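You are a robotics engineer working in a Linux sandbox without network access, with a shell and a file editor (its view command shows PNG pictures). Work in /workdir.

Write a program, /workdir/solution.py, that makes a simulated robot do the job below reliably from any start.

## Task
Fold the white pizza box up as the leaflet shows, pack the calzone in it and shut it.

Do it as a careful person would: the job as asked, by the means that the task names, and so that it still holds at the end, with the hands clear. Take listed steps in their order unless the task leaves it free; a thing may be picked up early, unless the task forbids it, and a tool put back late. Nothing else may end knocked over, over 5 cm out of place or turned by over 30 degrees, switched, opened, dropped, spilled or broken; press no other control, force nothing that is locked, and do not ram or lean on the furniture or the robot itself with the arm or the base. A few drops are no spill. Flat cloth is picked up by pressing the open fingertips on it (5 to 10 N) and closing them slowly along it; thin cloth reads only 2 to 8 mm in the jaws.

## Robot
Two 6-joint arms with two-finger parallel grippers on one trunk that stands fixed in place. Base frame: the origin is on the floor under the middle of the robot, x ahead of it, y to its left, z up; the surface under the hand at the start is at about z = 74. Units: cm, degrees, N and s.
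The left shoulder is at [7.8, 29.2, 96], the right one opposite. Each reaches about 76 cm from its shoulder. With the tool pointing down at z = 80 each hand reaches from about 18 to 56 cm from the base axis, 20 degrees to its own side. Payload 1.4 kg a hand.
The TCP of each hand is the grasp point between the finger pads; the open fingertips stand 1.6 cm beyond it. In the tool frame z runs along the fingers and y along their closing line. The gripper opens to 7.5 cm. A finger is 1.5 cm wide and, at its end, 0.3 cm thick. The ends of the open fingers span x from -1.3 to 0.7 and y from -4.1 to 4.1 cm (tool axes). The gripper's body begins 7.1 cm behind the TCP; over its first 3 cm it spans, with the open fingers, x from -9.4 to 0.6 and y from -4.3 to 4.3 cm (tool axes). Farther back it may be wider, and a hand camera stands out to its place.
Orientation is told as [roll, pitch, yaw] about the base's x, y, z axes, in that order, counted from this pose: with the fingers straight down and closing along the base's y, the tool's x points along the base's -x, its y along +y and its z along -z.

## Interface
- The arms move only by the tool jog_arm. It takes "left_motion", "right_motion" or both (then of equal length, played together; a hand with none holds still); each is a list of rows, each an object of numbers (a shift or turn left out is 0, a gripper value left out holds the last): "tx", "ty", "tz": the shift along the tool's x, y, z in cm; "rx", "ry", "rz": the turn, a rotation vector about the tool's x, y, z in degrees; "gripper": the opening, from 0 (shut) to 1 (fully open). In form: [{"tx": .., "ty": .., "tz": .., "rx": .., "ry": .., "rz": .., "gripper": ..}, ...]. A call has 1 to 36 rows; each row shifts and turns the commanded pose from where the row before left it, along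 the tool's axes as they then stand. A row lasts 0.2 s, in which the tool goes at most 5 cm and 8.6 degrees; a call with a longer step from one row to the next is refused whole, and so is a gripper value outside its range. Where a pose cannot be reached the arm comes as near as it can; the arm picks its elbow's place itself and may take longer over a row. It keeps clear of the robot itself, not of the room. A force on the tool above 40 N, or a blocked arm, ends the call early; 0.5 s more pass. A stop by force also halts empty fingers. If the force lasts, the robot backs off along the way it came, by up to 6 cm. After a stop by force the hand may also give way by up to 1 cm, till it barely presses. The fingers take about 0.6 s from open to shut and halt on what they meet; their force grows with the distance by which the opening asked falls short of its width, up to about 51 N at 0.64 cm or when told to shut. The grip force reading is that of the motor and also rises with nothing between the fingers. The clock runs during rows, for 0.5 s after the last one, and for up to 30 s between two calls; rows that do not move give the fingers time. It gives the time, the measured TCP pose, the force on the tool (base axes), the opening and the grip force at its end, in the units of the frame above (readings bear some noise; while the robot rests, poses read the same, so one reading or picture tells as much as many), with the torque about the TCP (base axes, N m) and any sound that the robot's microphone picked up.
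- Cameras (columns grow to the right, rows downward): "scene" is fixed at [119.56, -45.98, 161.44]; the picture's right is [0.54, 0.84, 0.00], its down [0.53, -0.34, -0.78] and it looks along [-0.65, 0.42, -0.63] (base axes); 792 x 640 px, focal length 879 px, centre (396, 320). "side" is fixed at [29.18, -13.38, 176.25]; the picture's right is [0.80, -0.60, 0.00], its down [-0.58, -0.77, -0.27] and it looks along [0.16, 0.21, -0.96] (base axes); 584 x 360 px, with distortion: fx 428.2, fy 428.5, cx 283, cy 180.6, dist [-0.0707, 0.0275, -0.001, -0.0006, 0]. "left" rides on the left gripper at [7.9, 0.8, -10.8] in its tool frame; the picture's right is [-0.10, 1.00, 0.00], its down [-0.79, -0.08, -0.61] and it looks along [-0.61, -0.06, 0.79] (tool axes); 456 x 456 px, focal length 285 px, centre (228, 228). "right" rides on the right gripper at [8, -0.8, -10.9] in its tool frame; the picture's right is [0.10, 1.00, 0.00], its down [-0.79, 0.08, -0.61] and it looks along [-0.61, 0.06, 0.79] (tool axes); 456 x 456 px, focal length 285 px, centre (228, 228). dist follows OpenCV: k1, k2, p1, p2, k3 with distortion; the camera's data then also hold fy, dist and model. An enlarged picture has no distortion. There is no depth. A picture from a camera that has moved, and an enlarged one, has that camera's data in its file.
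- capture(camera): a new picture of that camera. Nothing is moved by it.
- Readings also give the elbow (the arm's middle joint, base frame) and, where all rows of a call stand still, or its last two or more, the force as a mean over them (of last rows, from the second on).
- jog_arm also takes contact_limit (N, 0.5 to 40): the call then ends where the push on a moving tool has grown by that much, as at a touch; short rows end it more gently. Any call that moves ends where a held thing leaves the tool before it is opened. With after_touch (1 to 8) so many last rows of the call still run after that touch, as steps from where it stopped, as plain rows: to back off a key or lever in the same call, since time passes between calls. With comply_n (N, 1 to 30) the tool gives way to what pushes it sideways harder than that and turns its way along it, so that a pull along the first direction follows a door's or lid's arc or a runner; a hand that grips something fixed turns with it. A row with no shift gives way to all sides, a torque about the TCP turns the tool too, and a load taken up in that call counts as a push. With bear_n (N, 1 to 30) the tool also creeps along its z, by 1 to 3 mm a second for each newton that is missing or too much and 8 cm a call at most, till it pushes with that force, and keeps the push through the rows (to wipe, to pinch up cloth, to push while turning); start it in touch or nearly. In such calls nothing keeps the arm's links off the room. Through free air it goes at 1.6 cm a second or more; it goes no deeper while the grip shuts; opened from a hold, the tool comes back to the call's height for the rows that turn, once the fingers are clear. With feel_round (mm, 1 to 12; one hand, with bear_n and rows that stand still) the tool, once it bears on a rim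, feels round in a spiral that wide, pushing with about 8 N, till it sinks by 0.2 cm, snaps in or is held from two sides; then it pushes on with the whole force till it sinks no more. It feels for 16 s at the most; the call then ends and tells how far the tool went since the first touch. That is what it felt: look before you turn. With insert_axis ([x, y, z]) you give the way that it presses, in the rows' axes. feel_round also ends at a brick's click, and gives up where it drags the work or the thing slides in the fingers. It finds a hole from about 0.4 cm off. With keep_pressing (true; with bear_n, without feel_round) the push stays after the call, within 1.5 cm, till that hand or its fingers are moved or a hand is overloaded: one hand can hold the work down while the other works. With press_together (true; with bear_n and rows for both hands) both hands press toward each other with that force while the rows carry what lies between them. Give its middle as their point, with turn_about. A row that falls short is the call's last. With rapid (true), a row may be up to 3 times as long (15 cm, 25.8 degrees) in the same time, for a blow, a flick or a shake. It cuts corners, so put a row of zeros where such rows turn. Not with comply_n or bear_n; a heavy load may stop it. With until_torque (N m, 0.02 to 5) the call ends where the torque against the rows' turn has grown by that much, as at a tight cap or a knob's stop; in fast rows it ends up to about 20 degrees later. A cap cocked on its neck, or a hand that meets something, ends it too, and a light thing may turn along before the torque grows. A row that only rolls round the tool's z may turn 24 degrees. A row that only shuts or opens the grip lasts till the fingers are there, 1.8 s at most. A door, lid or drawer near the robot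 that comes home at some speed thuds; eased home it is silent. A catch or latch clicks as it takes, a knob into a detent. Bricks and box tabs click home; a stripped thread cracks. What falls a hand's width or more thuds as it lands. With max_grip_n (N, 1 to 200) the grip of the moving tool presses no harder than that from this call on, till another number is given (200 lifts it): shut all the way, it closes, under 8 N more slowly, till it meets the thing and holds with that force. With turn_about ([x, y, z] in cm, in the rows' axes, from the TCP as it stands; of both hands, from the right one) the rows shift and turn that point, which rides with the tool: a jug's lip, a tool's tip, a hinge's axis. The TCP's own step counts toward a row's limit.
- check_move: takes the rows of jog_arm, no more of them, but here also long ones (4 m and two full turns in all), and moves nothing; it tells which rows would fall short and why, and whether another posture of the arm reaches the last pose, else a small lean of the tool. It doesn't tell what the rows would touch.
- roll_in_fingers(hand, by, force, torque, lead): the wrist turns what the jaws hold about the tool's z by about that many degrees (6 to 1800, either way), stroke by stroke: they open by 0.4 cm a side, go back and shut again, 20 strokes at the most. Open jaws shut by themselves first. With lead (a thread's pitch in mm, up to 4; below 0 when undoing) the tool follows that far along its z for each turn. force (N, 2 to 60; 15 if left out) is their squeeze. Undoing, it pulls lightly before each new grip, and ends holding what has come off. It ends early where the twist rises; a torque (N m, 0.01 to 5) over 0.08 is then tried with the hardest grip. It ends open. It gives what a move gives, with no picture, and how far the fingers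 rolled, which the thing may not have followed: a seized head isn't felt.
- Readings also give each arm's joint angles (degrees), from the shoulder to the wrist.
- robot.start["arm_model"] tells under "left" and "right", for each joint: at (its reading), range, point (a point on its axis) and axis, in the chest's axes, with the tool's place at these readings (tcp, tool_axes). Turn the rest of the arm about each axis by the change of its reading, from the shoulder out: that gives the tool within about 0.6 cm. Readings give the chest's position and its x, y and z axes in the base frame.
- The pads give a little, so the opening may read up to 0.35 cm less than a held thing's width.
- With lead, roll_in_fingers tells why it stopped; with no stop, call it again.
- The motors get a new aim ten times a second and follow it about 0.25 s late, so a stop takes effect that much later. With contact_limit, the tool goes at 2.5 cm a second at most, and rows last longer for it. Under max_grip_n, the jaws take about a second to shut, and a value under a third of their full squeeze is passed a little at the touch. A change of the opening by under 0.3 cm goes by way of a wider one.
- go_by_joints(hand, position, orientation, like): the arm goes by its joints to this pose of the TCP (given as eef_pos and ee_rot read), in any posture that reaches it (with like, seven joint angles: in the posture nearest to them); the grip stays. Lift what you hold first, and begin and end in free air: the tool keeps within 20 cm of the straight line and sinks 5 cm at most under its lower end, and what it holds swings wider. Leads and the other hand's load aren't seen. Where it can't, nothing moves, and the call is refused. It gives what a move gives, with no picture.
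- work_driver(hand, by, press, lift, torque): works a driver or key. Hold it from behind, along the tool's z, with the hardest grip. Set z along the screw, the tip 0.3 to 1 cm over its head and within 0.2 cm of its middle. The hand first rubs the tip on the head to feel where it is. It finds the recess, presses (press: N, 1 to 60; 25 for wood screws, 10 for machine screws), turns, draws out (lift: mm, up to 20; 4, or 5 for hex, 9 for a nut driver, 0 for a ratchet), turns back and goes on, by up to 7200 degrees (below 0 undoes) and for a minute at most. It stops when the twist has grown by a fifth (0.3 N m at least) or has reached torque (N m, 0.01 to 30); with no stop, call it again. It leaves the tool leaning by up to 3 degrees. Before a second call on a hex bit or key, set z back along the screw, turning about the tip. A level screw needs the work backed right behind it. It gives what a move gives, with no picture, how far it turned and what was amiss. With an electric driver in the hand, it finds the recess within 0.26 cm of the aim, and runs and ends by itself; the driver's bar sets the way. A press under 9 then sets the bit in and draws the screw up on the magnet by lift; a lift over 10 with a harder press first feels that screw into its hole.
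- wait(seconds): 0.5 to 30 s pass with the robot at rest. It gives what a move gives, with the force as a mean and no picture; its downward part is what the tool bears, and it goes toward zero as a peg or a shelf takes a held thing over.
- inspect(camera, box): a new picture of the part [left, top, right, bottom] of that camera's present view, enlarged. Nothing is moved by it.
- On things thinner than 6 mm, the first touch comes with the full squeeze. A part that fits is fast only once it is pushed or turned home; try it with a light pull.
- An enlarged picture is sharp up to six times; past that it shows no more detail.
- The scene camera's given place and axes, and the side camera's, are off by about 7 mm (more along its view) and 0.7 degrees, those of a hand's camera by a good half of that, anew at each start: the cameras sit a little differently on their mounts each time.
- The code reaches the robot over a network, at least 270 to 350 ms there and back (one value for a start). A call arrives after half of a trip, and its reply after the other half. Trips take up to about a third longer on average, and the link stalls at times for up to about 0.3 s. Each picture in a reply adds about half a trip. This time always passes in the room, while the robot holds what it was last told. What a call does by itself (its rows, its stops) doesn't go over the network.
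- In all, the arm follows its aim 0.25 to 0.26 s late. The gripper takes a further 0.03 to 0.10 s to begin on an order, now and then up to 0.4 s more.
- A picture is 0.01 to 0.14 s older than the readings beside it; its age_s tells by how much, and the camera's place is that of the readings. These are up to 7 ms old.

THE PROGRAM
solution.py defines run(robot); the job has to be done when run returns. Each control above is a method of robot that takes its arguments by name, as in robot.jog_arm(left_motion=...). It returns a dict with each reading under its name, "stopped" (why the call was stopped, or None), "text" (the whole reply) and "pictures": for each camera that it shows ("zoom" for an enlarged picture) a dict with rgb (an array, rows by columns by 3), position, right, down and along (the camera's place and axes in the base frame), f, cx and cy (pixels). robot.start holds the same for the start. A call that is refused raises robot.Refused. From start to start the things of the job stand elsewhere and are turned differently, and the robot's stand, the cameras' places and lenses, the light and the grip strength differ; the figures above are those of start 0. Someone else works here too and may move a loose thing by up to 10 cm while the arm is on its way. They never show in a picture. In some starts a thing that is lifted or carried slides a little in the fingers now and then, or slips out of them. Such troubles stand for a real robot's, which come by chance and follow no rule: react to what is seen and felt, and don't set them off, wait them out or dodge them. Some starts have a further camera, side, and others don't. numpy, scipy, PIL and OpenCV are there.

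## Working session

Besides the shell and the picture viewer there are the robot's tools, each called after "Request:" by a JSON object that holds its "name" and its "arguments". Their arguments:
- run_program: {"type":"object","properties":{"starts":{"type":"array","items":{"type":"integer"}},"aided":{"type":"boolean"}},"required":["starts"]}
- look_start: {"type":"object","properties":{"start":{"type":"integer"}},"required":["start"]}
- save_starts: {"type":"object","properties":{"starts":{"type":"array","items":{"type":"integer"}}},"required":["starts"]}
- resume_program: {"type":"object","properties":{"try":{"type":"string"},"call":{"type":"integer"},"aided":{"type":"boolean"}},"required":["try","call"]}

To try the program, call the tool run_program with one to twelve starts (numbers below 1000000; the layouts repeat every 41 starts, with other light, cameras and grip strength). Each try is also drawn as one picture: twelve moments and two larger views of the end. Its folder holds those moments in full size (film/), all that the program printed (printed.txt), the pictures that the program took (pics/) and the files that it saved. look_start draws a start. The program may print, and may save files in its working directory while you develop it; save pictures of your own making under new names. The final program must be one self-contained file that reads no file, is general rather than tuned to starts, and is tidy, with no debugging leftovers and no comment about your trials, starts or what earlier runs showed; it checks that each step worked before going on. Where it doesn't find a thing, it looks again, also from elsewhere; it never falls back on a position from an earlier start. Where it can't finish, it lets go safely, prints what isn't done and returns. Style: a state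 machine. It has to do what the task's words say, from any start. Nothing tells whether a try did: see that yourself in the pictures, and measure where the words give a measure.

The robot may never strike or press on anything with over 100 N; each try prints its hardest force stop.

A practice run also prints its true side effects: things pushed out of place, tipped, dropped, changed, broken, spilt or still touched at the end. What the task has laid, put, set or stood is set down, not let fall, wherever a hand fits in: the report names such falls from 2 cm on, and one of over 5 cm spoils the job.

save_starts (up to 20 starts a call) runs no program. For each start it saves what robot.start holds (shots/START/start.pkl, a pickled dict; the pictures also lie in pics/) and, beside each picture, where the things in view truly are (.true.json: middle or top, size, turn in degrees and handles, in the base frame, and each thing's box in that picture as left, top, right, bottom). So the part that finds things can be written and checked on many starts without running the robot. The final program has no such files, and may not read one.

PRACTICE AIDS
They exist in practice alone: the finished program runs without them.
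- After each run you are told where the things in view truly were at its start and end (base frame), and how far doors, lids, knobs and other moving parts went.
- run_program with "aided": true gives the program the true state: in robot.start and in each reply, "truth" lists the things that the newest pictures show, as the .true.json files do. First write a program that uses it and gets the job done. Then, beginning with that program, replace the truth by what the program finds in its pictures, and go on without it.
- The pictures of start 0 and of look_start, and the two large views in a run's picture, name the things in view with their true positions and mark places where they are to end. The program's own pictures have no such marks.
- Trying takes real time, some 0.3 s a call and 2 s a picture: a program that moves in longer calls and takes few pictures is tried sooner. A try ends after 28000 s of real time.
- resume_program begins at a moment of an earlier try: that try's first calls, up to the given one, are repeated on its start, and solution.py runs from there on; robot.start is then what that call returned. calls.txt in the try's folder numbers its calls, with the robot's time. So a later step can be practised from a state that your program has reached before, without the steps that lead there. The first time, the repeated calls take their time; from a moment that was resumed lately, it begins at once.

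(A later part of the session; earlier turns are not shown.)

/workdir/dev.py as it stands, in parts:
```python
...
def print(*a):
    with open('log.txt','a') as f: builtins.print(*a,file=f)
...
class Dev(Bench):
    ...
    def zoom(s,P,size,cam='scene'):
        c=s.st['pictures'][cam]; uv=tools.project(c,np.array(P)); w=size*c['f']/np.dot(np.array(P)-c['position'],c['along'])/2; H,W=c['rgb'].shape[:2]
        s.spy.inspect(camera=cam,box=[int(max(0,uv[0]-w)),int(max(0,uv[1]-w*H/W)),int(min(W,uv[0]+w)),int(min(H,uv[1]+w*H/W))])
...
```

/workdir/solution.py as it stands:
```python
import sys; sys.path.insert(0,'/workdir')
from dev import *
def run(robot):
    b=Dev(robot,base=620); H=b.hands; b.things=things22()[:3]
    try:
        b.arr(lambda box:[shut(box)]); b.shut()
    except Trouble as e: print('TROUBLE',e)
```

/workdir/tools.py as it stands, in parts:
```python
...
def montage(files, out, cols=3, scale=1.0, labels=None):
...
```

```bash
cd /workdir; cat vis.py a2.py tools.py; ls runs | tail -40; ls shots/22 shots/22/pics; ls pics | head
```

```text
import numpy as np, cv2
from scipy.spatial.transform import Rotation as Rot
from tools import project
HALF=[(0,-20.37),(3.0,-20.37),(3.25,-20.7),(6.3,-20.7),(6.55,-20.37),(8.13,-20.37),(8.42,-14.6),(8.82,-14.6),None,
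      (9.05,-14.85),(12.85,-14.85),(13.83,-12.85),(13.83,-8.9),(13.98,-8.9),(13.98,8.9),(13.83,8.9),(13.83,12.7),(12.85,14.7),(9.0,14.7),None,
      (9.03,15.15),(10.07,15.83),(11.03,16.94),(11.9,18.4),(12.74,19.95),(12.74,29.4),(8.3,31.2),(8.3,31.85),(7.7,31.85),(6.56,36.25),(0,36.25)]
def outline(step=0.4):
    P=[];N=[]
    for a,b in zip(HALF,HALF[1:]):
        if a is None or b is None: continue
        a,b=np.array(a,float),np.array(b,float); L=np.linalg.norm(b-a)
        if L<0.9: continue
        n=int(L/step); t=(b-a)/L
        for s in (np.arange(n)+.5)/n*(L-.4)+.2:
            for m in (1,-1):
                p=a+t*s; P.append([p[0]*m,p[1],0.3]); N.append([t[1]*m,-t[0],0])
    return np.array(P),np.array(N)
OP,ON=outline()
def camR(c): return np.stack([c['right'],c['down'],c['along']],1)
def withpose(c,p,R): return {**c,'position':p,'right':R[:,0],'down':R[:,1],'along':R[:,2]}
def feature(rgb,sig=0.7):
    im=cv2.GaussianBlur(rgb.astype(np.float32),(0,0),sig)
    return im
def sample(im,uv):
    uv=uv.astype(np.float32)
    return cv2.remap(im,uv[...,0]-.5,uv[...,1]-.5,cv2.INTER_LINEAR,borderMode=cv2.BORDER_REPLICATE)
def grip_mask(rgb):
    im=cv2.GaussianBlur(rgb.astype(np.float32),(0,0),1.5)
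    ref=np.median(im[-60:-10,170:290].reshape(-1,3),0)
    lg=np.log(im+4)-np.log(ref+4)
    m=(np.abs(lg[...,2]-lg[...,0])<0.17)&(lg[...,1]<0.45)|(lg[...,1]<-0.4)
    m=cv2.morphologyEx(m.astype(np.uint8),cv2.MORPH_OPEN,np.ones((5,5)))
    n,l=cv2.connectedComponents(m)
    m=np.isin(l,np.unique(l[-30:,150:300])[np.unique(l[-30:,150:300])>0])
    m[:170]=0
    return cv2.dilate(m.astype(np.uint8),np.ones((9,9)))>0
def search(im,c,P,N,rng,mask=None):
    uv=project(c,P); T=np.cross(N,[0,0,1.]); t=project(c,P+T*.05)-uv; n=np.stack([t[:,1],-t[:,0]],1)
    n/=np.linalg.norm(n,axis=1,keepdims=True)+1e-9; n*=np.sign(np.sum(n*(project(c,P+N*.05)-uv),1))[:,None]
    s=np.arange(-rng-2,rng+2.01,.5); Q=uv[:,None]+s[None,:,None]*n[:,None]
    H,W=im.shape[:2]
    ok=(uv[:,0]>3)&(uv[:,0]<W-3)&(uv[:,1]>3)&(uv[:,1]<H-3)&((P-c['position'])@c['along']>3)
    b=sample(im[...,2].copy(),Q)
    g=(b[:,:-4]-b[:,4:]); rel=g/(b[:,:-4]+b[:,4:]+10); s=s[2:-2]
    if mask is not None: g=g*(sample(mask.astype(np.float32),Q)[:,2:-2]<.1)
    k=np.argmax((g*np.exp(-.5*(s/(rng*1.2))**2))[:,1:-1],1)+1; i=np.arange(len(k))
    a,m,d=g[i,k-1],g[i,k],g[i,k+1]
    off=s[k]+.5*np.clip(.5*(a-d)/np.minimum(a-2*m+d,-1e-6),-1,1)
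    ok&=(rel[i,k]>0.07)&(m>=a)&(m>=d)&(a>0)&(d>0)
    return uv+n*off[:,None],n,ok
def fitcam(c,B,mask=None,dbg=None):
    im=feature(c['rgb']); P=B.c+OP@B.R.T; N=ON@B.R.T
    p,R=np.array(c['position'],float),camR(c)
    lb=np.log(cv2.GaussianBlur(im[...,2],(0,0),2)+8); gx,gy=cv2.Sobel(lb,cv2.CV_32F,1,0),cv2.Sobel(lb,cv2.CV_32F,0,1)
    mag=np.hypot(gx,gy)+0.3; gx/=mag; gy/=mag
    if mask is not None: gx[mask]=0; gy[mask]=0
    best=(-1e9,); H,W=lb.shape; M=44
    gx,gy=[cv2.copyMakeBorder(g,M*2,M*2,M*2,M*2,cv2.BORDER_CONSTANT,value=0) for g in (gx,gy)]
    for roll in (-6,-4,-2,0,2,4,6):
        Rr=R@Rot.from_rotvec([0,0,np.radians(roll)]).as_matrix(); cc=withpose(c,p,Rr)
        uv=project(cc,P); t=project(cc,P+np.cross(N,[0,0,1.])*.05)-uv; n=np.stack([t[:,1],-t[:,0]],1); n/=np.linalg.norm(n,axis=1,keepdims=True)+1e-9
        n*=np.sign(np.sum(n*(project(cc,P+N*.05)-uv),1))[:,None]
        ok=(uv[:,0]>-M+1)&(uv[:,0]<W+M-1)&(uv[:,1]>-M+1)&(uv[:,1]<H+M-1)
        S=np.zeros((2*M+1,2*M+1),np.float32)
        for (x,y),(a,b) in zip(uv[ok].astype(int)+M,n[ok]):
            S-=gx[y:y+2*M+1,x:x+2*M+1]*a+gy[y:y+2*M+1,x:x+2*M+1]*b
        y,x=np.unravel_index(S.argmax(),S.shape)
        if S.max()>best[0]: best=(S.max(),Rr@Rot.from_rotvec(np.array([y-M,-(x-M),0])/c['f']*.85).as_matrix())
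    R=best[1]; p0=p.copy()
    for rng in (14,10,7,5,3,2,2):
        q,n,ok=search(im,withpose(c,p,R),P,N,rng,mask)
        for it in range(3):
            f=lambda x:np.sum((project(withpose(c,p+x[:3],R@Rot.from_rotvec(x[3:]).as_matrix()),P[ok])-q[ok])*n[ok],1)
            r=f(np.zeros(6)); J=np.stack([(f(e*1e-4)-r)/1e-4 for e in np.eye(6)],1)
            w=1/(1+(r/(rng*.25))**2)
            A=J.T@(J*w[:,None]); g=J.T@(w*r); pr=rng**2*.5
            A[:3,:3]+=np.eye(3)*pr; g[:3]+=(p-p0)*pr; A[3:,3:]+=np.eye(3)
            x=-np.linalg.solve(A,g); p=p+x[:3]; R=R@Rot.from_rotvec(x[3:]).as_matrix()
    inl=np.abs(r)<1
    if dbg is not None:
        v=c['rgb'][...,::-1].copy()
        if mask is not None: v[mask]//=2
        for a in project(c,P): cv2.circle(v,tuple(a.astype(int).clip(-9999,9999).tolist()),1,(255,0,0),-1)
        for a,o in zip(q[ok],inl): cv2.circle(v,tuple(a.astype(int).tolist()),1,(0,255,0) if o else (0,0,255),-1)
        dbg.append(v)
    return p,R,inl.sum(),np.sqrt(np.mean(r[inl]**2)),A,(np.flatnonzero(ok)[inl],q[ok][inl],n[ok][inl])
from tools import *; from lib import *; from vis import *; from kin import *
from scipy.optimize import least_squares
st,out=pickle.load(open('fit22.pkl','rb'))
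B=Box([38.5,2.6],47.7); P=B.c+OP@B.R.T
for h in ('left','right'):
    K=Kin(st,h); D=[o for o in out if o[0]==h]
    qs=[np.array(o[2][h+'_joint angles'])[J6] for o in D]
    print('fk err',np.abs([K.fk(q)[0]-o[2][h+'_eef_pos'] for q,o in zip(qs,D)]).max(0))
    G=[K.grav(q) for q in qs]
    dirs=[np.sign(q-p) for q,p in zip(qs,[K.q0]+qs)]
    def cam(x,k,mode):
        o=D[k]; q=qs[k]; dq=x[:6].copy()
        if mode>=1: dq=dq+x[12:18]*G[k]
        if mode>=2: dq=dq+x[18:24]*np.tanh(G[k]/.05)
        if mode>=3: dq=dq+x[24:30]*dirs[k]
        if mode>=4: dq=dq+x[30:36]*(q-[40,40,90,50,90,0])/100
        p0,R0,_,_=K.fk(q); p1,R1,_,_=K.fk(q+dq)
        pc=R0.T@(o[1]['position']-p0)+x[6:9]; Rc=R0.T@camR(o[1])@Rot.from_rotvec(np.radians(x[9:12])).as_matrix()
        return p1+R1@pc,R1@Rc
    for mode in range(5):
        def f(x):
            r=[]
            for k,o in enumerate(D):
                p,R=cam(x,k,mode); L=np.linalg.cholesky(o[6]).T
                r+=list(L@np.r_[p-o[3],Rot.from_matrix(o[4].T@R).as_rotvec()]/np.sqrt(o[5]))
            return np.r_[r,x[:6]*.02,x[6:9]*.5,x[9:12]*.5,x[12:]*.3]
        s=least_squares(f,np.zeros(36)); x=s.x
        e=[]
        for k,o in enumerate(D):
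            p,R=cam(x,k,mode); t=camR(o[1]).T@(np.array(o[2][h+'_eef_pos'])-o[1]['position']); e.append(np.r_[p+R@t-o[3]-o[4]@t,rotvec(R@o[4].T)])
        print(h,mode,'px',np.sqrt(np.sum(s.fun[:-36]**2)/len(D)).round(2),'tip/rot rms',np.std(e,0)); print('  ',x[:12+6*mode])
import json, pickle, numpy as np, cv2, glob, os
from PIL import Image
def montage(files, out, cols=3, scale=1.0, labels=None):
    ims=[cv2.imread(f) if isinstance(f,str) else f for f in files]
    ims=[cv2.resize(i,None,fx=scale,fy=scale,interpolation=cv2.INTER_AREA if scale<1 else cv2.INTER_CUBIC) for i in ims]
    h=max(i.shape[0] for i in ims); w=max(i.shape[1] for i in ims)
    rows=(len(ims)+cols-1)//cols
    M=np.zeros((rows*h,cols*w,3),np.uint8)
    for k,i in enumerate(ims):
        r,c=divmod(k,cols); M[r*h:r*h+i.shape[0],c*w:c*w+i.shape[1]]=i
        if labels: cv2.putText(M,str(labels[k]),(c*w+4,r*h+18),0,0.6,(0,255,255),2)
    cv2.imwrite(out,M)
def truth(s):
    d={}
    for f in glob.glob(f'shots/{s}/pics/*.true.json'):
        for t in json.load(open(f))['things']: d[t['name']]=t
    return d
def project(cam,P):
    P=np.asarray(P,float)-np.asarray(cam['position'])
    x=P@np.asarray(cam['right']);y=P@np.asarray(cam['down']);z=P@np.asarray(cam['along'])
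    z=np.where(z<1e-3,1e-3,z)
    x=x/z;y=y/z
    if cam.get('dist') is not None:
        k1,k2,p1,p2,k3=cam['dist'];r2=np.minimum(x*x+y*y,4)
        k=1+k1*r2+k2*r2*r2+k3*r2**3
        x,y=x*k+2*p1*x*y+p2*(r2+2*x*x),y*k+p1*(r2+2*y*y)+2*p2*x*y
    return np.stack([cam['f']*x+cam['cx'],cam.get('fy',cam['f'])*y+cam['cy']],-1)
def topview(cam,z=74.2,x0=-10,x1=100,y0=-50,y1=70,s=5):
    xs=x1-np.arange(int((x1-x0)*s))/s; ys=y1-np.arange(int((y1-y0)*s))/s
    X,Y=np.meshgrid(xs,ys,indexing='ij')
    uv=project(cam,np.stack([X,Y,np.full_like(X,z)],-1)).astype(np.float32)
    return cv2.remap(cam['rgb'][...,::-1].copy(),uv[...,0]-.5,uv[...,1]-.5,cv2.INTER_LINEAR)
def loadpic(f):
    c=json.load(open(f[:-4]+'.json')); c['rgb']=cv2.imread(f)[...,::-1].copy(); return c
def boxview(cam,B,u0=-17,u1=17,v0=-24,v1=18,s=30,z=0.3,grid=True):
    us=u0+(np.arange(int((u1-u0)*s))+.5)/s; vs=v1-(np.arange(int((v1-v0)*s))+.5)/s
    V,U=np.meshgrid(vs,us,indexing='ij')
    P=B.c+np.stack([U,V,np.full_like(U,z)],-1)@B.R.T
    uv=project(cam,P).astype(np.float32)
    im=cv2.remap(cam['rgb'][...,::-1].copy(),uv[...,0]-.5,uv[...,1]-.5,cv2.INTER_CUBIC)
    if grid:
        for u in range(int(u0)+1,int(u1)):
            for v in range(int(v0)+1,int(v1)):
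                cv2.circle(im,(int((u-u0)*s),int((v1-v)*s)),2 if u%5==0 and v%5==0 else 1,(255,0,0),-1)
    return im
033_start22
034_start22
035_start22
036_start22
037_start104
037_start22
037_start63
038_start22
039_start22
040_start22
041_start22
042_start22
043_start22
044_start22
045_start22
046_start22
047_start22
048_start22
049_start22
050_start22
051_start22
052_start22
053_start22
054_start22
055_start22
056_start22
057_start22
058_start22
059_start22
060_start22
061_start22
062_start22
063_start22
064_start22
065_start22
066_start22
067_start22
068_start22
069_start22
070_start22
shots/22:
pics
start.pkl

shots/22/pics:
000_left.json
000_left.png
000_left.true.json
000_right.json
000_right.png
000_right.true.json
000_scene.json
000_scene.png
000_scene.true.json
000_side.json
000_side.png
000_side.true.json
```

View /workdir/v/m.png

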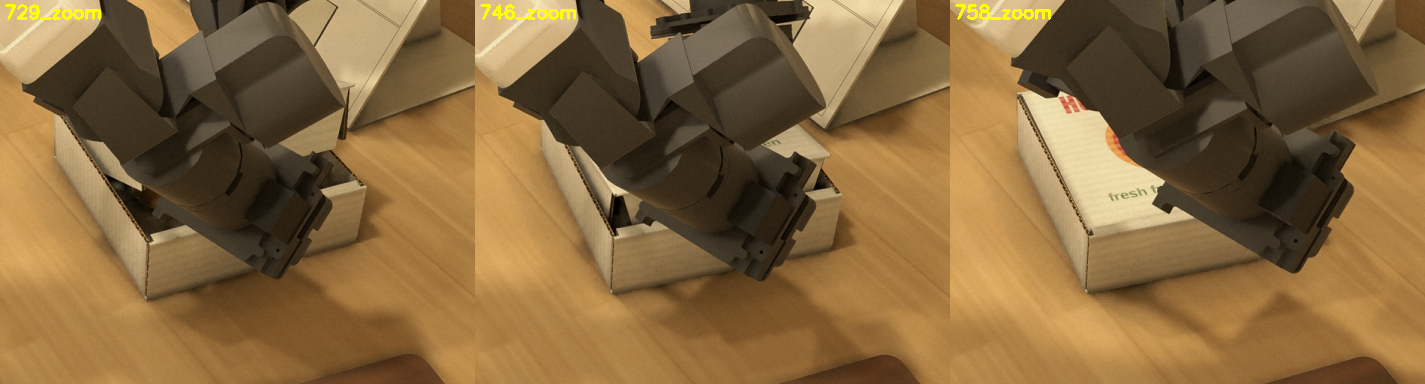

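```bash
cd /workdir; python3 -c "
from tools import *
montage([f'shots/{n}/pics/000_scene.png' for n in (0,3,4,9,13,22)],'v/m.png',3,0.8,[0,3,4,9,13,22])"; ls v | head -50; ls start0/pics; cat start0/pics/000_scene.json | head -c 1500; grep -l "front_roll\|click" runs/05[5-8]*/* 2>/dev/null | head
```

```text
m.png
m0.png
m1.png
000_left.json
000_left.png
000_right.json
000_right.png
000_scene.json
000_scene.png
000_side.json
000_side.png
{"position": [119.56, -45.98, 161.44], "right": [0.5393, 0.8421, 0.0], "down": [0.532, -0.3407, -0.7752], "along": [-0.6528, 0.4181, -0.6317], "f": 879.2, "cx": 396.0, "cy": 320.0, "age_s": 0.026}runs/057_start22/log.txt
```

View /workdir/v/m.png

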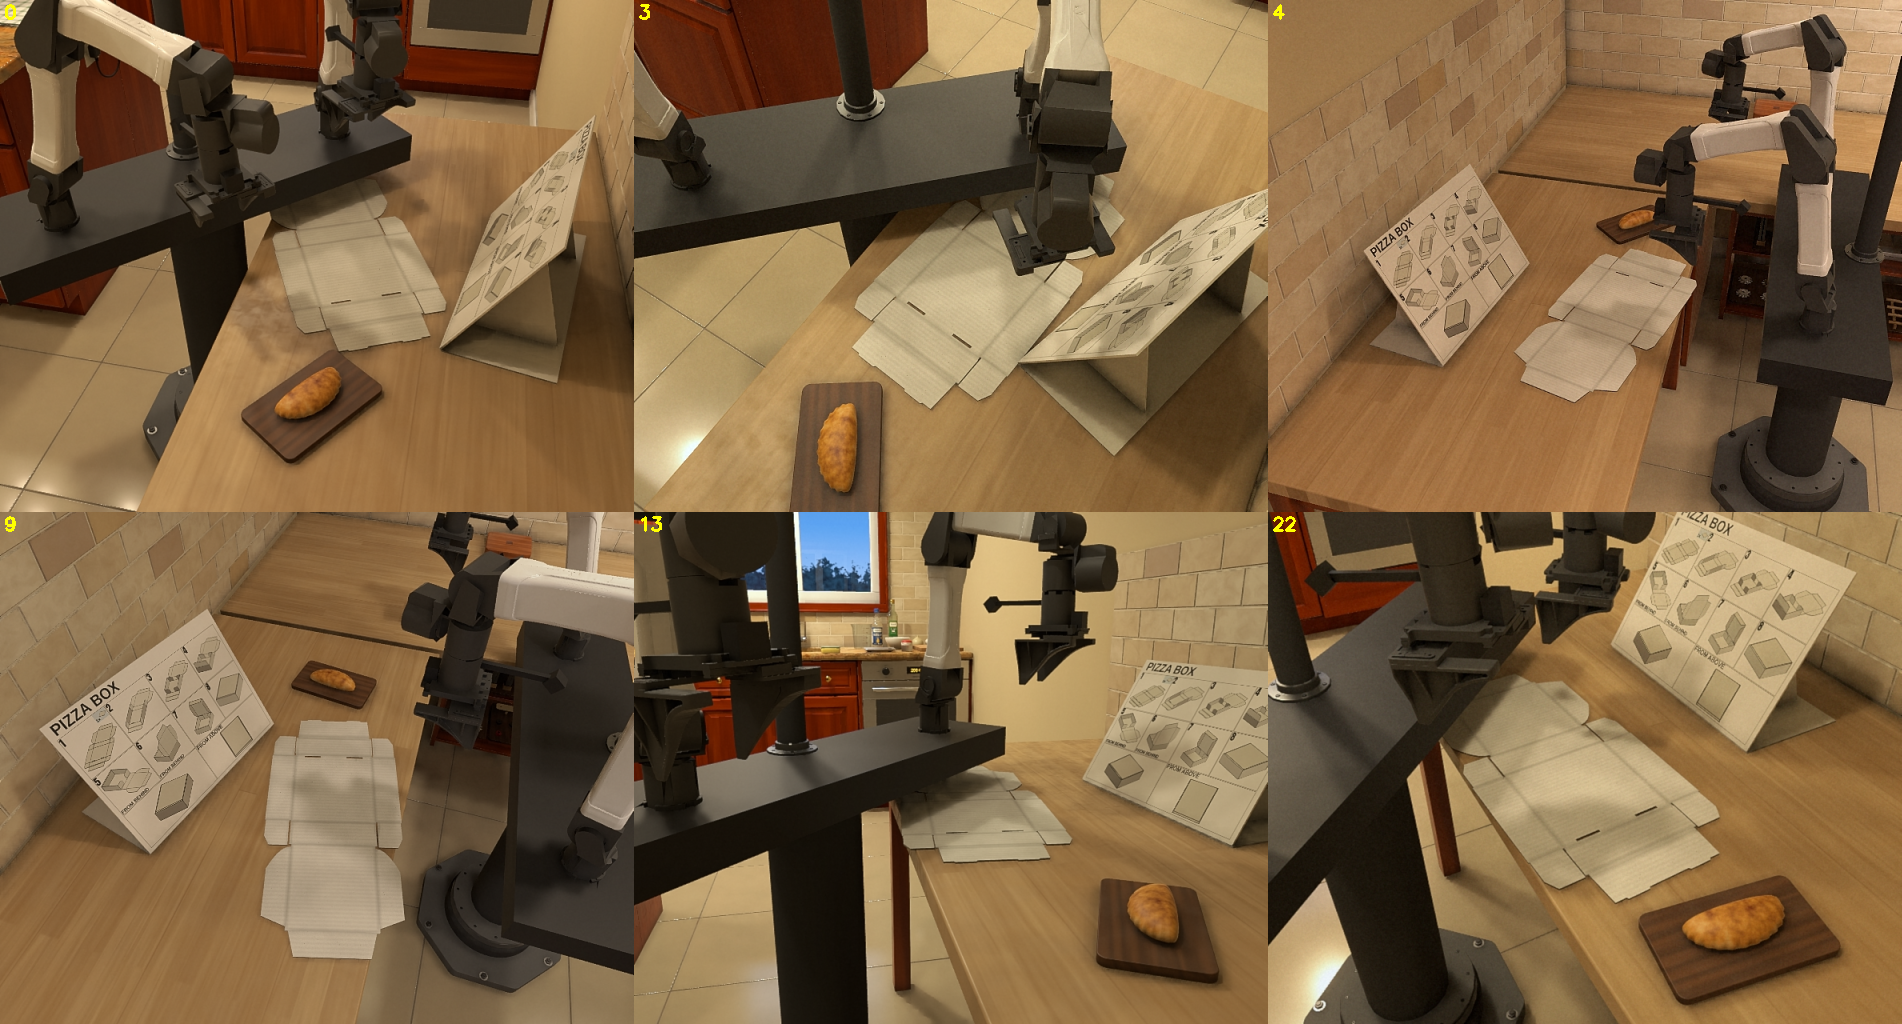

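```bash
cd /workdir; ls runs/00[1-3]*/pics | head -40; cut -c1-230 runs/057_start22/log.txt; ls runs/057_start22; ls pics
```

```text
000_left.json
000_left.png
000_right.json
000_right.png
000_scene.json
000_scene.png
000_side.json
000_side.png
001_zoom.json
001_zoom.png
002_zoom.json
002_zoom.png
003_zoom.json
003_zoom.png
004_zoom.json
004_zoom.png
005_zoom.json
005_zoom.png
006_zoom.json
006_zoom.png
#456 t947   box(37.9,4.0,39.0,0) fw=90 wt=70 iw=110 ls=89 lfe=90 lbe=92 rs=89 rfe=90 rbe=95
#459 t951 out 6 down 4 6.5 r tip(0.2 -9.1 2.0) goal(0.1 -8.5 2.0) F(-4 3 6) g0.92 box(38.0,4.0,39.0,0) fw=90 wt=71 iw=109 ls=89 lfe=90 lbe=92 rs=89 rfe=90 rbe=95
#461 t954 out 10 down 8 7.1 r tip(0.1 -9.2 2.0) goal(0.1 -8.5 2.0) F(-3 6 8) g0.95 box(38.0,4.0,39.2,0) fw=90 wt=74 iw=107 ls=89 lfe=90 lbe=92 rs=89 rfe=90 rbe=95
#463 t956 out 10 down 12 8.1 r tip(0.1 -9.2 1.7) goal(0.1 -8.5 2.0) F(-2 5 14) g0.95 box(38.0,4.0,39.2,0) fw=90 wt=78 iw=103 ls=89 lfe=90 lbe=92 rs=89 rfe=90 rbe=95
  !! 464 ['heard: click, click']
#465 t959 out 14 down 16 7.6 r tip(0.1 -9.4 0.8) goal(0.1 -8.5 2.0) F(-1 8 13) g0.95 box(38.0,4.0,39.2,0) fw=90 wt=80 iw=100 ls=89 lfe=90 lbe=92 rs=89 rfe=90 rbe=95
#467 t962 out 14 down 22 7.6 r tip(-0.0 -9.5 0.0) goal(0.1 -8.4 2.0) F(1 8 18) g0.95 box(38.0,3.9,39.4,0) fw=90 wt=81 iw=99 ls=89 lfe=90 lbe=92 rs=89 rfe=90 rbe=95
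#469 t965 eased r tip(0.1 -8.6 0.2) goal(0.1 -8.4 2.0) F(1 -4 4) g0.92 box(38.0,3.9,39.4,0) fw=90 wt=81 iw=99 ls=89 lfe=90 lbe=92 rs=89 rfe=90 rbe=95
#471 t968 done  box(38.0,4.0,39.2,0) fw=90 wt=79 iw=100 ls=89 lfe=90 lbe=92 rs=89 rfe=90 rbe=95
calls.txt
film
film.png
log.txt
pics
printed.txt
solution.py
```

```bash
cd /workdir; cat runs/057_start22/solution.py; echo ------; cat runs/056_start22/solution.py; echo -----;  cat runs/055_start22/solution.py; python3 -c "
from tools import *
f=sorted(glob.glob('runs/001*/pics/*zoom.png'))
montage(f[:4],'v/m.png',2,1.0)"
```

```text
import sys; sys.path.insert(0,'/workdir')
from dev import *
def run(robot):
    b=Dev(robot,base=455); H=b.hands; h='right'; B=b.box
    try:
        g=H.goal[h]._replace(gap=0); H.goal[h]=g; g=g._replace(tip=g.tip+Z*.0)
        H.move(h,[g._replace(force=Z*10)]*3); H.settle(h); g=H.goal[h]
        for out,down in ((6,4),(10,8),(10,12),(14,16),(14,22)):
            H.move(h,[g._replace(force=-Z*down-B.v*out)]*5,max_grip_n=7); b.look(f'out {out} down {down} {H.reply["right_grasp_force"]}',h,h)
        H.move(h,[g._replace(force=-Z*8)]*5,max_grip_n=7); b.look('eased',h,h)
        H.move(h,[g._replace(gap=3)]*4+[g._replace(gap=3,tip=g.tip+Z*9)]); H.settle(h); b.look('done'); b.zoom(b.box.at(0,-8,3),24)
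    except Trouble as e: print('TROUBLE',e)
------
import sys; sys.path.insert(0,'/workdir')
from dev import *
def run(robot):
    b=Dev(robot,base=442); H=b.hands; h='right'
    try:
        g=H.goal[h]._replace(gap=0); H.goal[h]=g
        for n in (25,15,10,7,5):
            H.move(h,[g._replace(force=-Z*4)]*6,max_grip_n=n); b.look(f'grip {n} {H.reply["right_grasp_force"]}',h,h)
            H.move(h,[g._replace(force=-Z*14)]*4,max_grip_n=n); b.look(f'  down',h,h)
        H.move(h,[g._replace(gap=3)]*4+[g._replace(gap=3,tip=g.tip+Z*9)]); H.settle(h); b.look('done'); b.zoom(b.box.at(0,-8,3),24)
    except Trouble as e: print('TROUBLE',e)
-----
import sys; sys.path.insert(0,'/workdir')
from dev import *
def run(robot):
    b=Dev(robot,base=435); H=b.hands; h='right'
    try:
        g=H.goal[h]._replace(gap=0); H.goal[h]=g
        H.move(h,[g._replace(force=Z*9)]*5,max_grip_n=30); b.look('eased',h,h)
        H.settle(h); g=H.goal[h]
        H.move(h,[g]*5,max_grip_n=50); b.look('hard',h,h)
        H.move(h,[g._replace(force=Z*4)]*5,max_grip_n=200); b.look('up',h,h)
        H.move(h,[g._replace(force=-Z*6)]*5,max_grip_n=200); b.look('down',h,h); b.zoom(b.box.at(0,-8,3),24)
        H.move(h,[g._replace(gap=3)]*4+[g._replace(gap=3,tip=g.tip+Z*9)]); H.settle(h); b.look('done'); b.zoom(b.box.at(0,-8,3),24)
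    except Trouble as e: print('TROUBLE',e)Traceback (most recent call last):
  File "<string>", line 4, in <module>
    montage(f[:4],'v/m.png',2,1.0)
    ~~~~~~~^^^^^^^^^^^^^^^^^^^^^^^
  File "/workdir/tools.py", line 6, in montage
    h=max(i.shape[0] for i in ims); w=max(i.shape[1] for i in ims)
ValueError: max() iterable argument is empty
```

View /workdir/v/m.png

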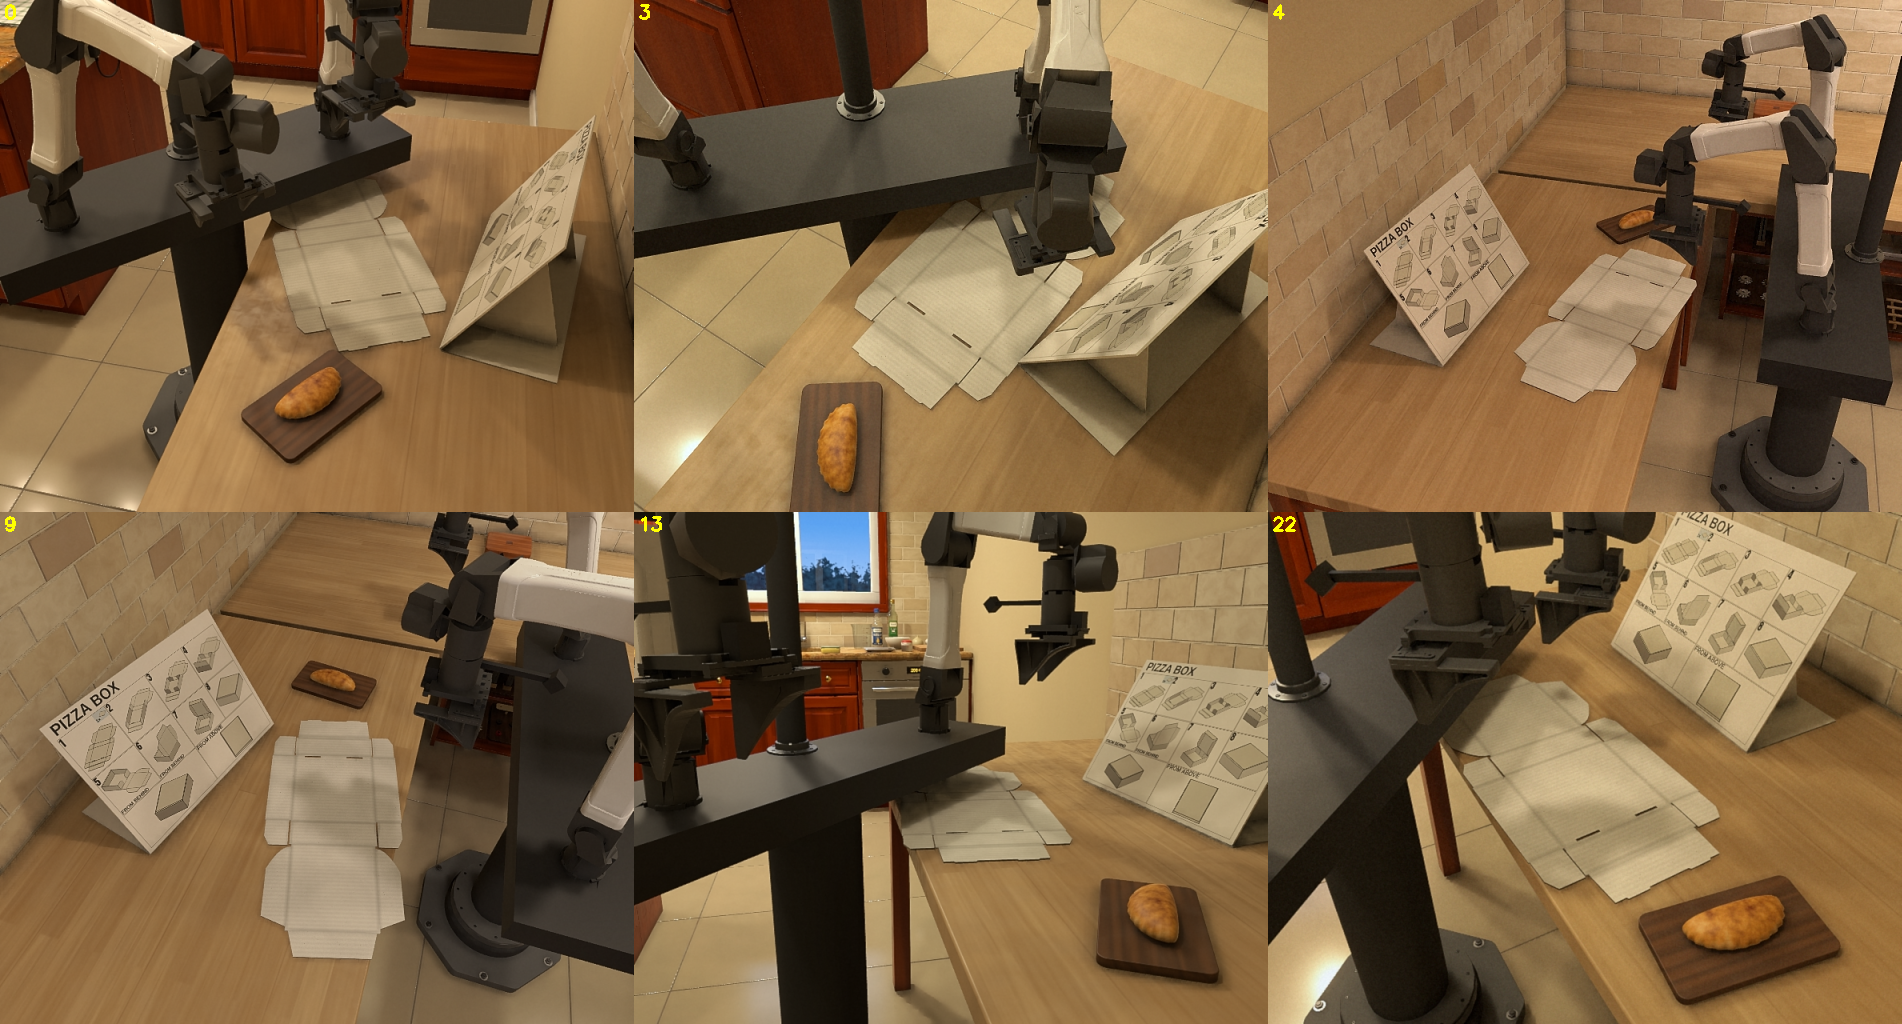

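```bash
cd /workdir; python3 -c "
from tools import *
f=sorted(glob.glob('runs/00[1-4]*/pics/*zoom.png')); print(f)
montage(f[:6],'v/m.png',3,0.8)"; cat runs/054_start22/solution.py;  cut -c1-200 runs/054_start22/log.txt; cut -c1-200 runs/055_start22/log.txt
```

```text
['runs/003_start1/pics/001_zoom.png', 'runs/003_start1/pics/002_zoom.png', 'runs/003_start1/pics/003_zoom.png', 'runs/003_start1/pics/004_zoom.png', 'runs/003_start1/pics/005_zoom.png', 'runs/003_start1/pics/006_zoom.png']
import sys; sys.path.insert(0,'/workdir')
from dev import *
def run(robot):
    b=Dev(robot,base=338); H=b.hands
    try:
        for side in SIDES:
            b.arr(lambda box:[seat(box,side)])
            p=b.begin(seat(b.box,side)); h=p.hand; P=p.path; b.tell(p)
            H.move(h,P[1:2],2); H.move(h,[P[2]]*5,max_grip_n=20); b.look('gripped',h,h); H.move(h,[P[3]]*5,1); b.look('pushed',h,h); H.wait(5)
            H.move(h,[P[4]]*2+[P[5]]*4+P[6:],2); H.settle(h); b.look('seated')
        b.arr(lambda box:[front_stroke(box,raise_ways),front_stroke(box.folded({'front wall':52}),roll_ways)])
        p=b.begin(front_stroke(b.box,raise_ways)); P=p.path; h=p.hand; b.tell(p); 
        H.move(h,P[1:2]); H.settle(h); H.move(h,P[2:5],1.0); H.track({h:P[5:-4]}); b.look('up',h,h); b.tracing(); H.track({h:P[-4:]}); H.wait(10); g=H.goal[h]._replace(force=NO_FORCE); B=b.box
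        H.move(h,[g._replace(tip=g.tip+Z*1.5-B.v*1),g._replace(tip=g.tip+Z*3-B.v*4),g._replace(tip=g.tip+Z*3-B.v*8)],1.5); H.settle(h); b.look('raised')
        p=b.begin(front_stroke(b.box,roll_ways)); P=p.path; h=p.hand; b.tell(p); b.look('at start')
        H.move(h,P[1:2]); H.settle(h); H.move(h,P[2:4],1.0)
        H.track({h:P[4:]},7,free=b.box.v,max_grip_n=20)
        H.move(h,[H.goal[h]._replace(gap=0)]*5,max_grip_n=30); b.look('squeezed',h,h); b.zoom(b.box.at(0,-8,3),24)
        H.move(h,[P[-1]._replace(gap=3,force=NO_FORCE)]*3+[P[-1]._replace(gap=3,force=NO_FORCE,tip=P[-1].tip+Z*9)]); H.settle(h); b.look('done'); b.zoom(b.box.at(0,-8,3),24)
    except Trouble as e: print('TROUBLE',e)
#339 t775   box(38.1,3.8,39.4,0) wt=3 iw=26 ls=84 lfe=93 lbe=92 rs=85 rfe=93 rbe=96
   right cost 0.0 z [ 0.  0. -1.] x [-1.   -0.05  0.  ] pin None
#344 t786 gripped r tip(-4.7 -8.7 3.7) goal(-4.9 -8.8 3.8) F(-1 -1 0) g0.24 box(38.0,3.9,39.0,0) wt=3 iw=26 ls=85 lfe=93 lbe=92 rs=85 rfe=93 rbe=96
#346 t789 pushed r tip(-4.7 -8.7 3.6) goal(-4.5 -8.8 3.4) F(-1 1 8) g0.24 box(38.0,3.9,39.0,0) wt=3 iw=26 ls=86 lfe=93 lbe=92 rs=85 rfe=93 rbe=96
#349 t799 seated  box(38.0,3.9,39.0,0) wt=3 iw=26 ls=86 lfe=94 lbe=92 rs=85 rfe=93 rbe=96
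   right cost 0.4 z [ 0.34 -0.02 -0.94] x [-0.94  0.05 -0.34] pin None
#353 t806 gripped r tip(5.3 -8.7 4.0) goal(5.0 -8.7 3.8) F(2 -0 -0) g0.24 box(37.9,3.9,39.0,0) wt=3 iw=26 ls=86 lfe=94 lbe=92 rs=85 rfe=94 rbe=96
#355 t809 pushed r tip(5.0 -8.6 3.8) goal(4.6 -8.6 3.4) F(0 0 9) g0.24 box(38.0,3.9,39.0,0) wt=3 iw=26 ls=86 lfe=94 lbe=92 rs=86 rfe=94 rbe=96
#358 t818 seated  box(38.0,3.9,39.0,0) wt=3 iw=26 ls=86 lfe=94 lbe=92 rs=87 rfe=93 rbe=96
   right cost 0.9 z [ 0.27  0.33 -0.91] x [0.15 0.92 0.37] pin (array([-0. ,  3. ,  0.3]), array([ 0.,  0., -1.]))
#380 t852 up r tip(-3.3 -8.1 7.0) goal(-3.0 -7.8 7.0) F(2 -3 2) g0.0 box(38.0,3.9,39.0,0) fw=91 wt=10 iw=40 ls=86 lfe=93 lbe=92 rs=87 rfe=93 rbe=96
#382 F[ 0.6  4.9 -8.7] tip [-3.4 -7.8  6.4] lag [0.5 0.1 0.3] wt=17 iw=51 lfe=94 rfe=97 
#384 F[ 1.3  5.2 -8.6] tip [-3.4 -7.7  6.4] lag [0.5 0.1 0.3] lfe=97 rfe=99 
#386 F[ 1.8  5.3 -8.4] tip [-3.4 -7.7  6.4] lag [0.5 0.  0.3] lfe=99 rfe=101 
#388 F[  2.6   5.2 -12.2] tip [-3.4 -7.7  6.3] lag [0.5 0.3 0.2] wt=20 lfe=100 rfe=103 
#390 F[  3.3   5.6 -12.3] tip [-3.4 -7.6  6.3] lag [0.4 0.1 0.2] wt=23 lfe=104 rfe=107 
#392 F[  4.3   4.2 -14.3] tip [-3.3 -7.7  6.2] lag [0.4 0.4 0.2] wt=26 
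#394 F[  4.7   4.6 -14. ] tip [-3.4 -7.5  6. ] lag [0.5 0.2 0.4] wt=40 iw=50 rfe=108 
#396 F[  4.7   4.4 -12.9] tip [-3.3 -7.3  5.8] lag [ 0.4 -0.   0.6] wt=53 iw=46 
#398 F[  5.4   2.7 -13. ] tip [-3.3 -7.5  5.8] lag [0.4 0.4 0.3] iw=45 
#400 F[  5.9   3.3 -13. ] tip [-3.3 -7.4  5.8] lag [0.4 0.3 0.3] wt=55 iw=44 
#402 F[  6.3   3.8 -13.1] tip [-3.3 -7.4  5.8] lag [0.3 0.3 0.3] wt=56 iw=43 
#405 t884 raised  box(38.0,4.0,39.0,0) fw=52 wt=32 iw=28 ls=86 lfe=94 lbe=92 rs=86 rfe=93 rbe=96
   right cost 0.6 z [ 0.34  0.47 -0.81] x [-0.94  0.17 -0.3 ] pin (array([-0.  ,  3.  ,  0.47]), array([ 0.04, -0.34, -0.94]))
#411 t897 at start  box(38.0,4.0,39.0,0) fw=52 wt=32 iw=28 ls=86 lfe=94 lbe=92 rs=86 rfe=93 rbe=96
#415 F[-0.   1.5  0.7] tip [ -0.2 -10.3   6.7] lag [ 0.2 -0.4  0.4] fw=72 wt=36 iw=30 
#417 F[-0.   2.   0.5] tip [-0.3 -8.4  6.3] lag [ 0.3 -0.6  0.5] fw=87 
#419 F[ 0.3  3.  -1.2] tip [-0.3 -7.4  5.8] lag [ 0.4 -0.3  0.3] fw=91 wt=40 iw=34 rfe=95 
#421 F[ 0.9  3.  -4.7] tip [-0.2 -7.3  5. ] lag [ 0.3 -0.3 -0.1] wt=46 iw=40 
#423 F[ 1.3  3.  -4.8] tip [-0.2 -7.4  3.9] lag [ 0.3 -0.2  0.1] wt=57 iw=51 
#425 F[ 1.6  3.  -5. ] tip [-0.1 -7.5  3.4] lag [ 0.1 -0.3 -0. ] wt=65 iw=60 
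#427 F[ 1.7  3.  -5.1] tip [ 0.  -7.8  2.8] lag [ 0.1 -0.3  0. ] wt=75 iw=68 ls=88 lfe=93 rs=88 rfe=93 
#429 F[ 1.5  3.  -5.7] tip [ 0.1 -8.1  2.1] lag [ 0.  -0.3  0.1] wt=86 iw=74 ls=89 lfe=91 rs=89 rfe=91 
#431 F[ 1.6  3.  -6.9] tip [ 0.  -8.2  2. ] lag [ 0.  -0.5 -0. ] wt=84 iw=80 lfe=90 rfe=90 
#433 F[ 2.1  3.  -8.9] tip [ 0.1 -8.2  2. ] lag [ 0.  -0.7 -0.3]  
#435 t921 squeezed r tip(0.1 -8.2 2.0) goal(0.1 -8.9 1.8) F(-4 -3 11) g1.78 box(37.9,4.0,39.0,0) fw=90 wt=81 iw=84 ls=89 lfe=90 lbe=92 rs=89 rfe=90 rbe=96
#438 t924 done  box(37.9,4.0,39.0,0) fw=53 wt=46 iw=47 ls=89 lfe=89 lbe=92 rs=89 rfe=89 rbe=96
#436 t921   box(37.9,4.0,39.0,0) fw=90 wt=81 iw=84 ls=89 lfe=90 lbe=92 rs=89 rfe=90 rbe=96
#438 t924 eased r tip(0.2 -8.3 2.1) goal(0.1 -8.2 2.0) F(-4 -3 3) g1.59 box(37.9,4.0,39.0,0) fw=90 wt=76 iw=92 ls=89 lfe=90 lbe=92 rs=89 rfe=90 rbe=96
#440 t926 hard r tip(0.1 -8.6 2.1) goal(0.2 -8.3 2.1) F(-3 -2 2) g0.84 box(37.9,4.0,39.0,0) fw=90 wt=70 iw=110 ls=89 lfe=90 lbe=92 rs=89 rfe=90 rbe=96
#442 t929 up r tip(0.2 -8.6 2.1) goal(0.2 -8.3 2.1) F(-3 -2 -2) g0.84 box(37.9,4.0,39.0,0) fw=90 wt=70 iw=110 ls=89 lfe=90 lbe=92 rs=89 rfe=90 rbe=96
#444 t932 down r tip(0.1 -8.7 2.0) goal(0.2 -8.3 2.1) F(-5 -3 8) g0.84 box(37.9,4.0,39.0,0) fw=90 wt=70 iw=110 ls=89 lfe=90 lbe=92 rs=89 rfe=90 rbe=96
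#447 t936 done  box(37.9,4.1,39.2,0) fw=53 wt=47 iw=64 ls=89 lfe=90 lbe=92 rs=89 rfe=90 rbe=96
```

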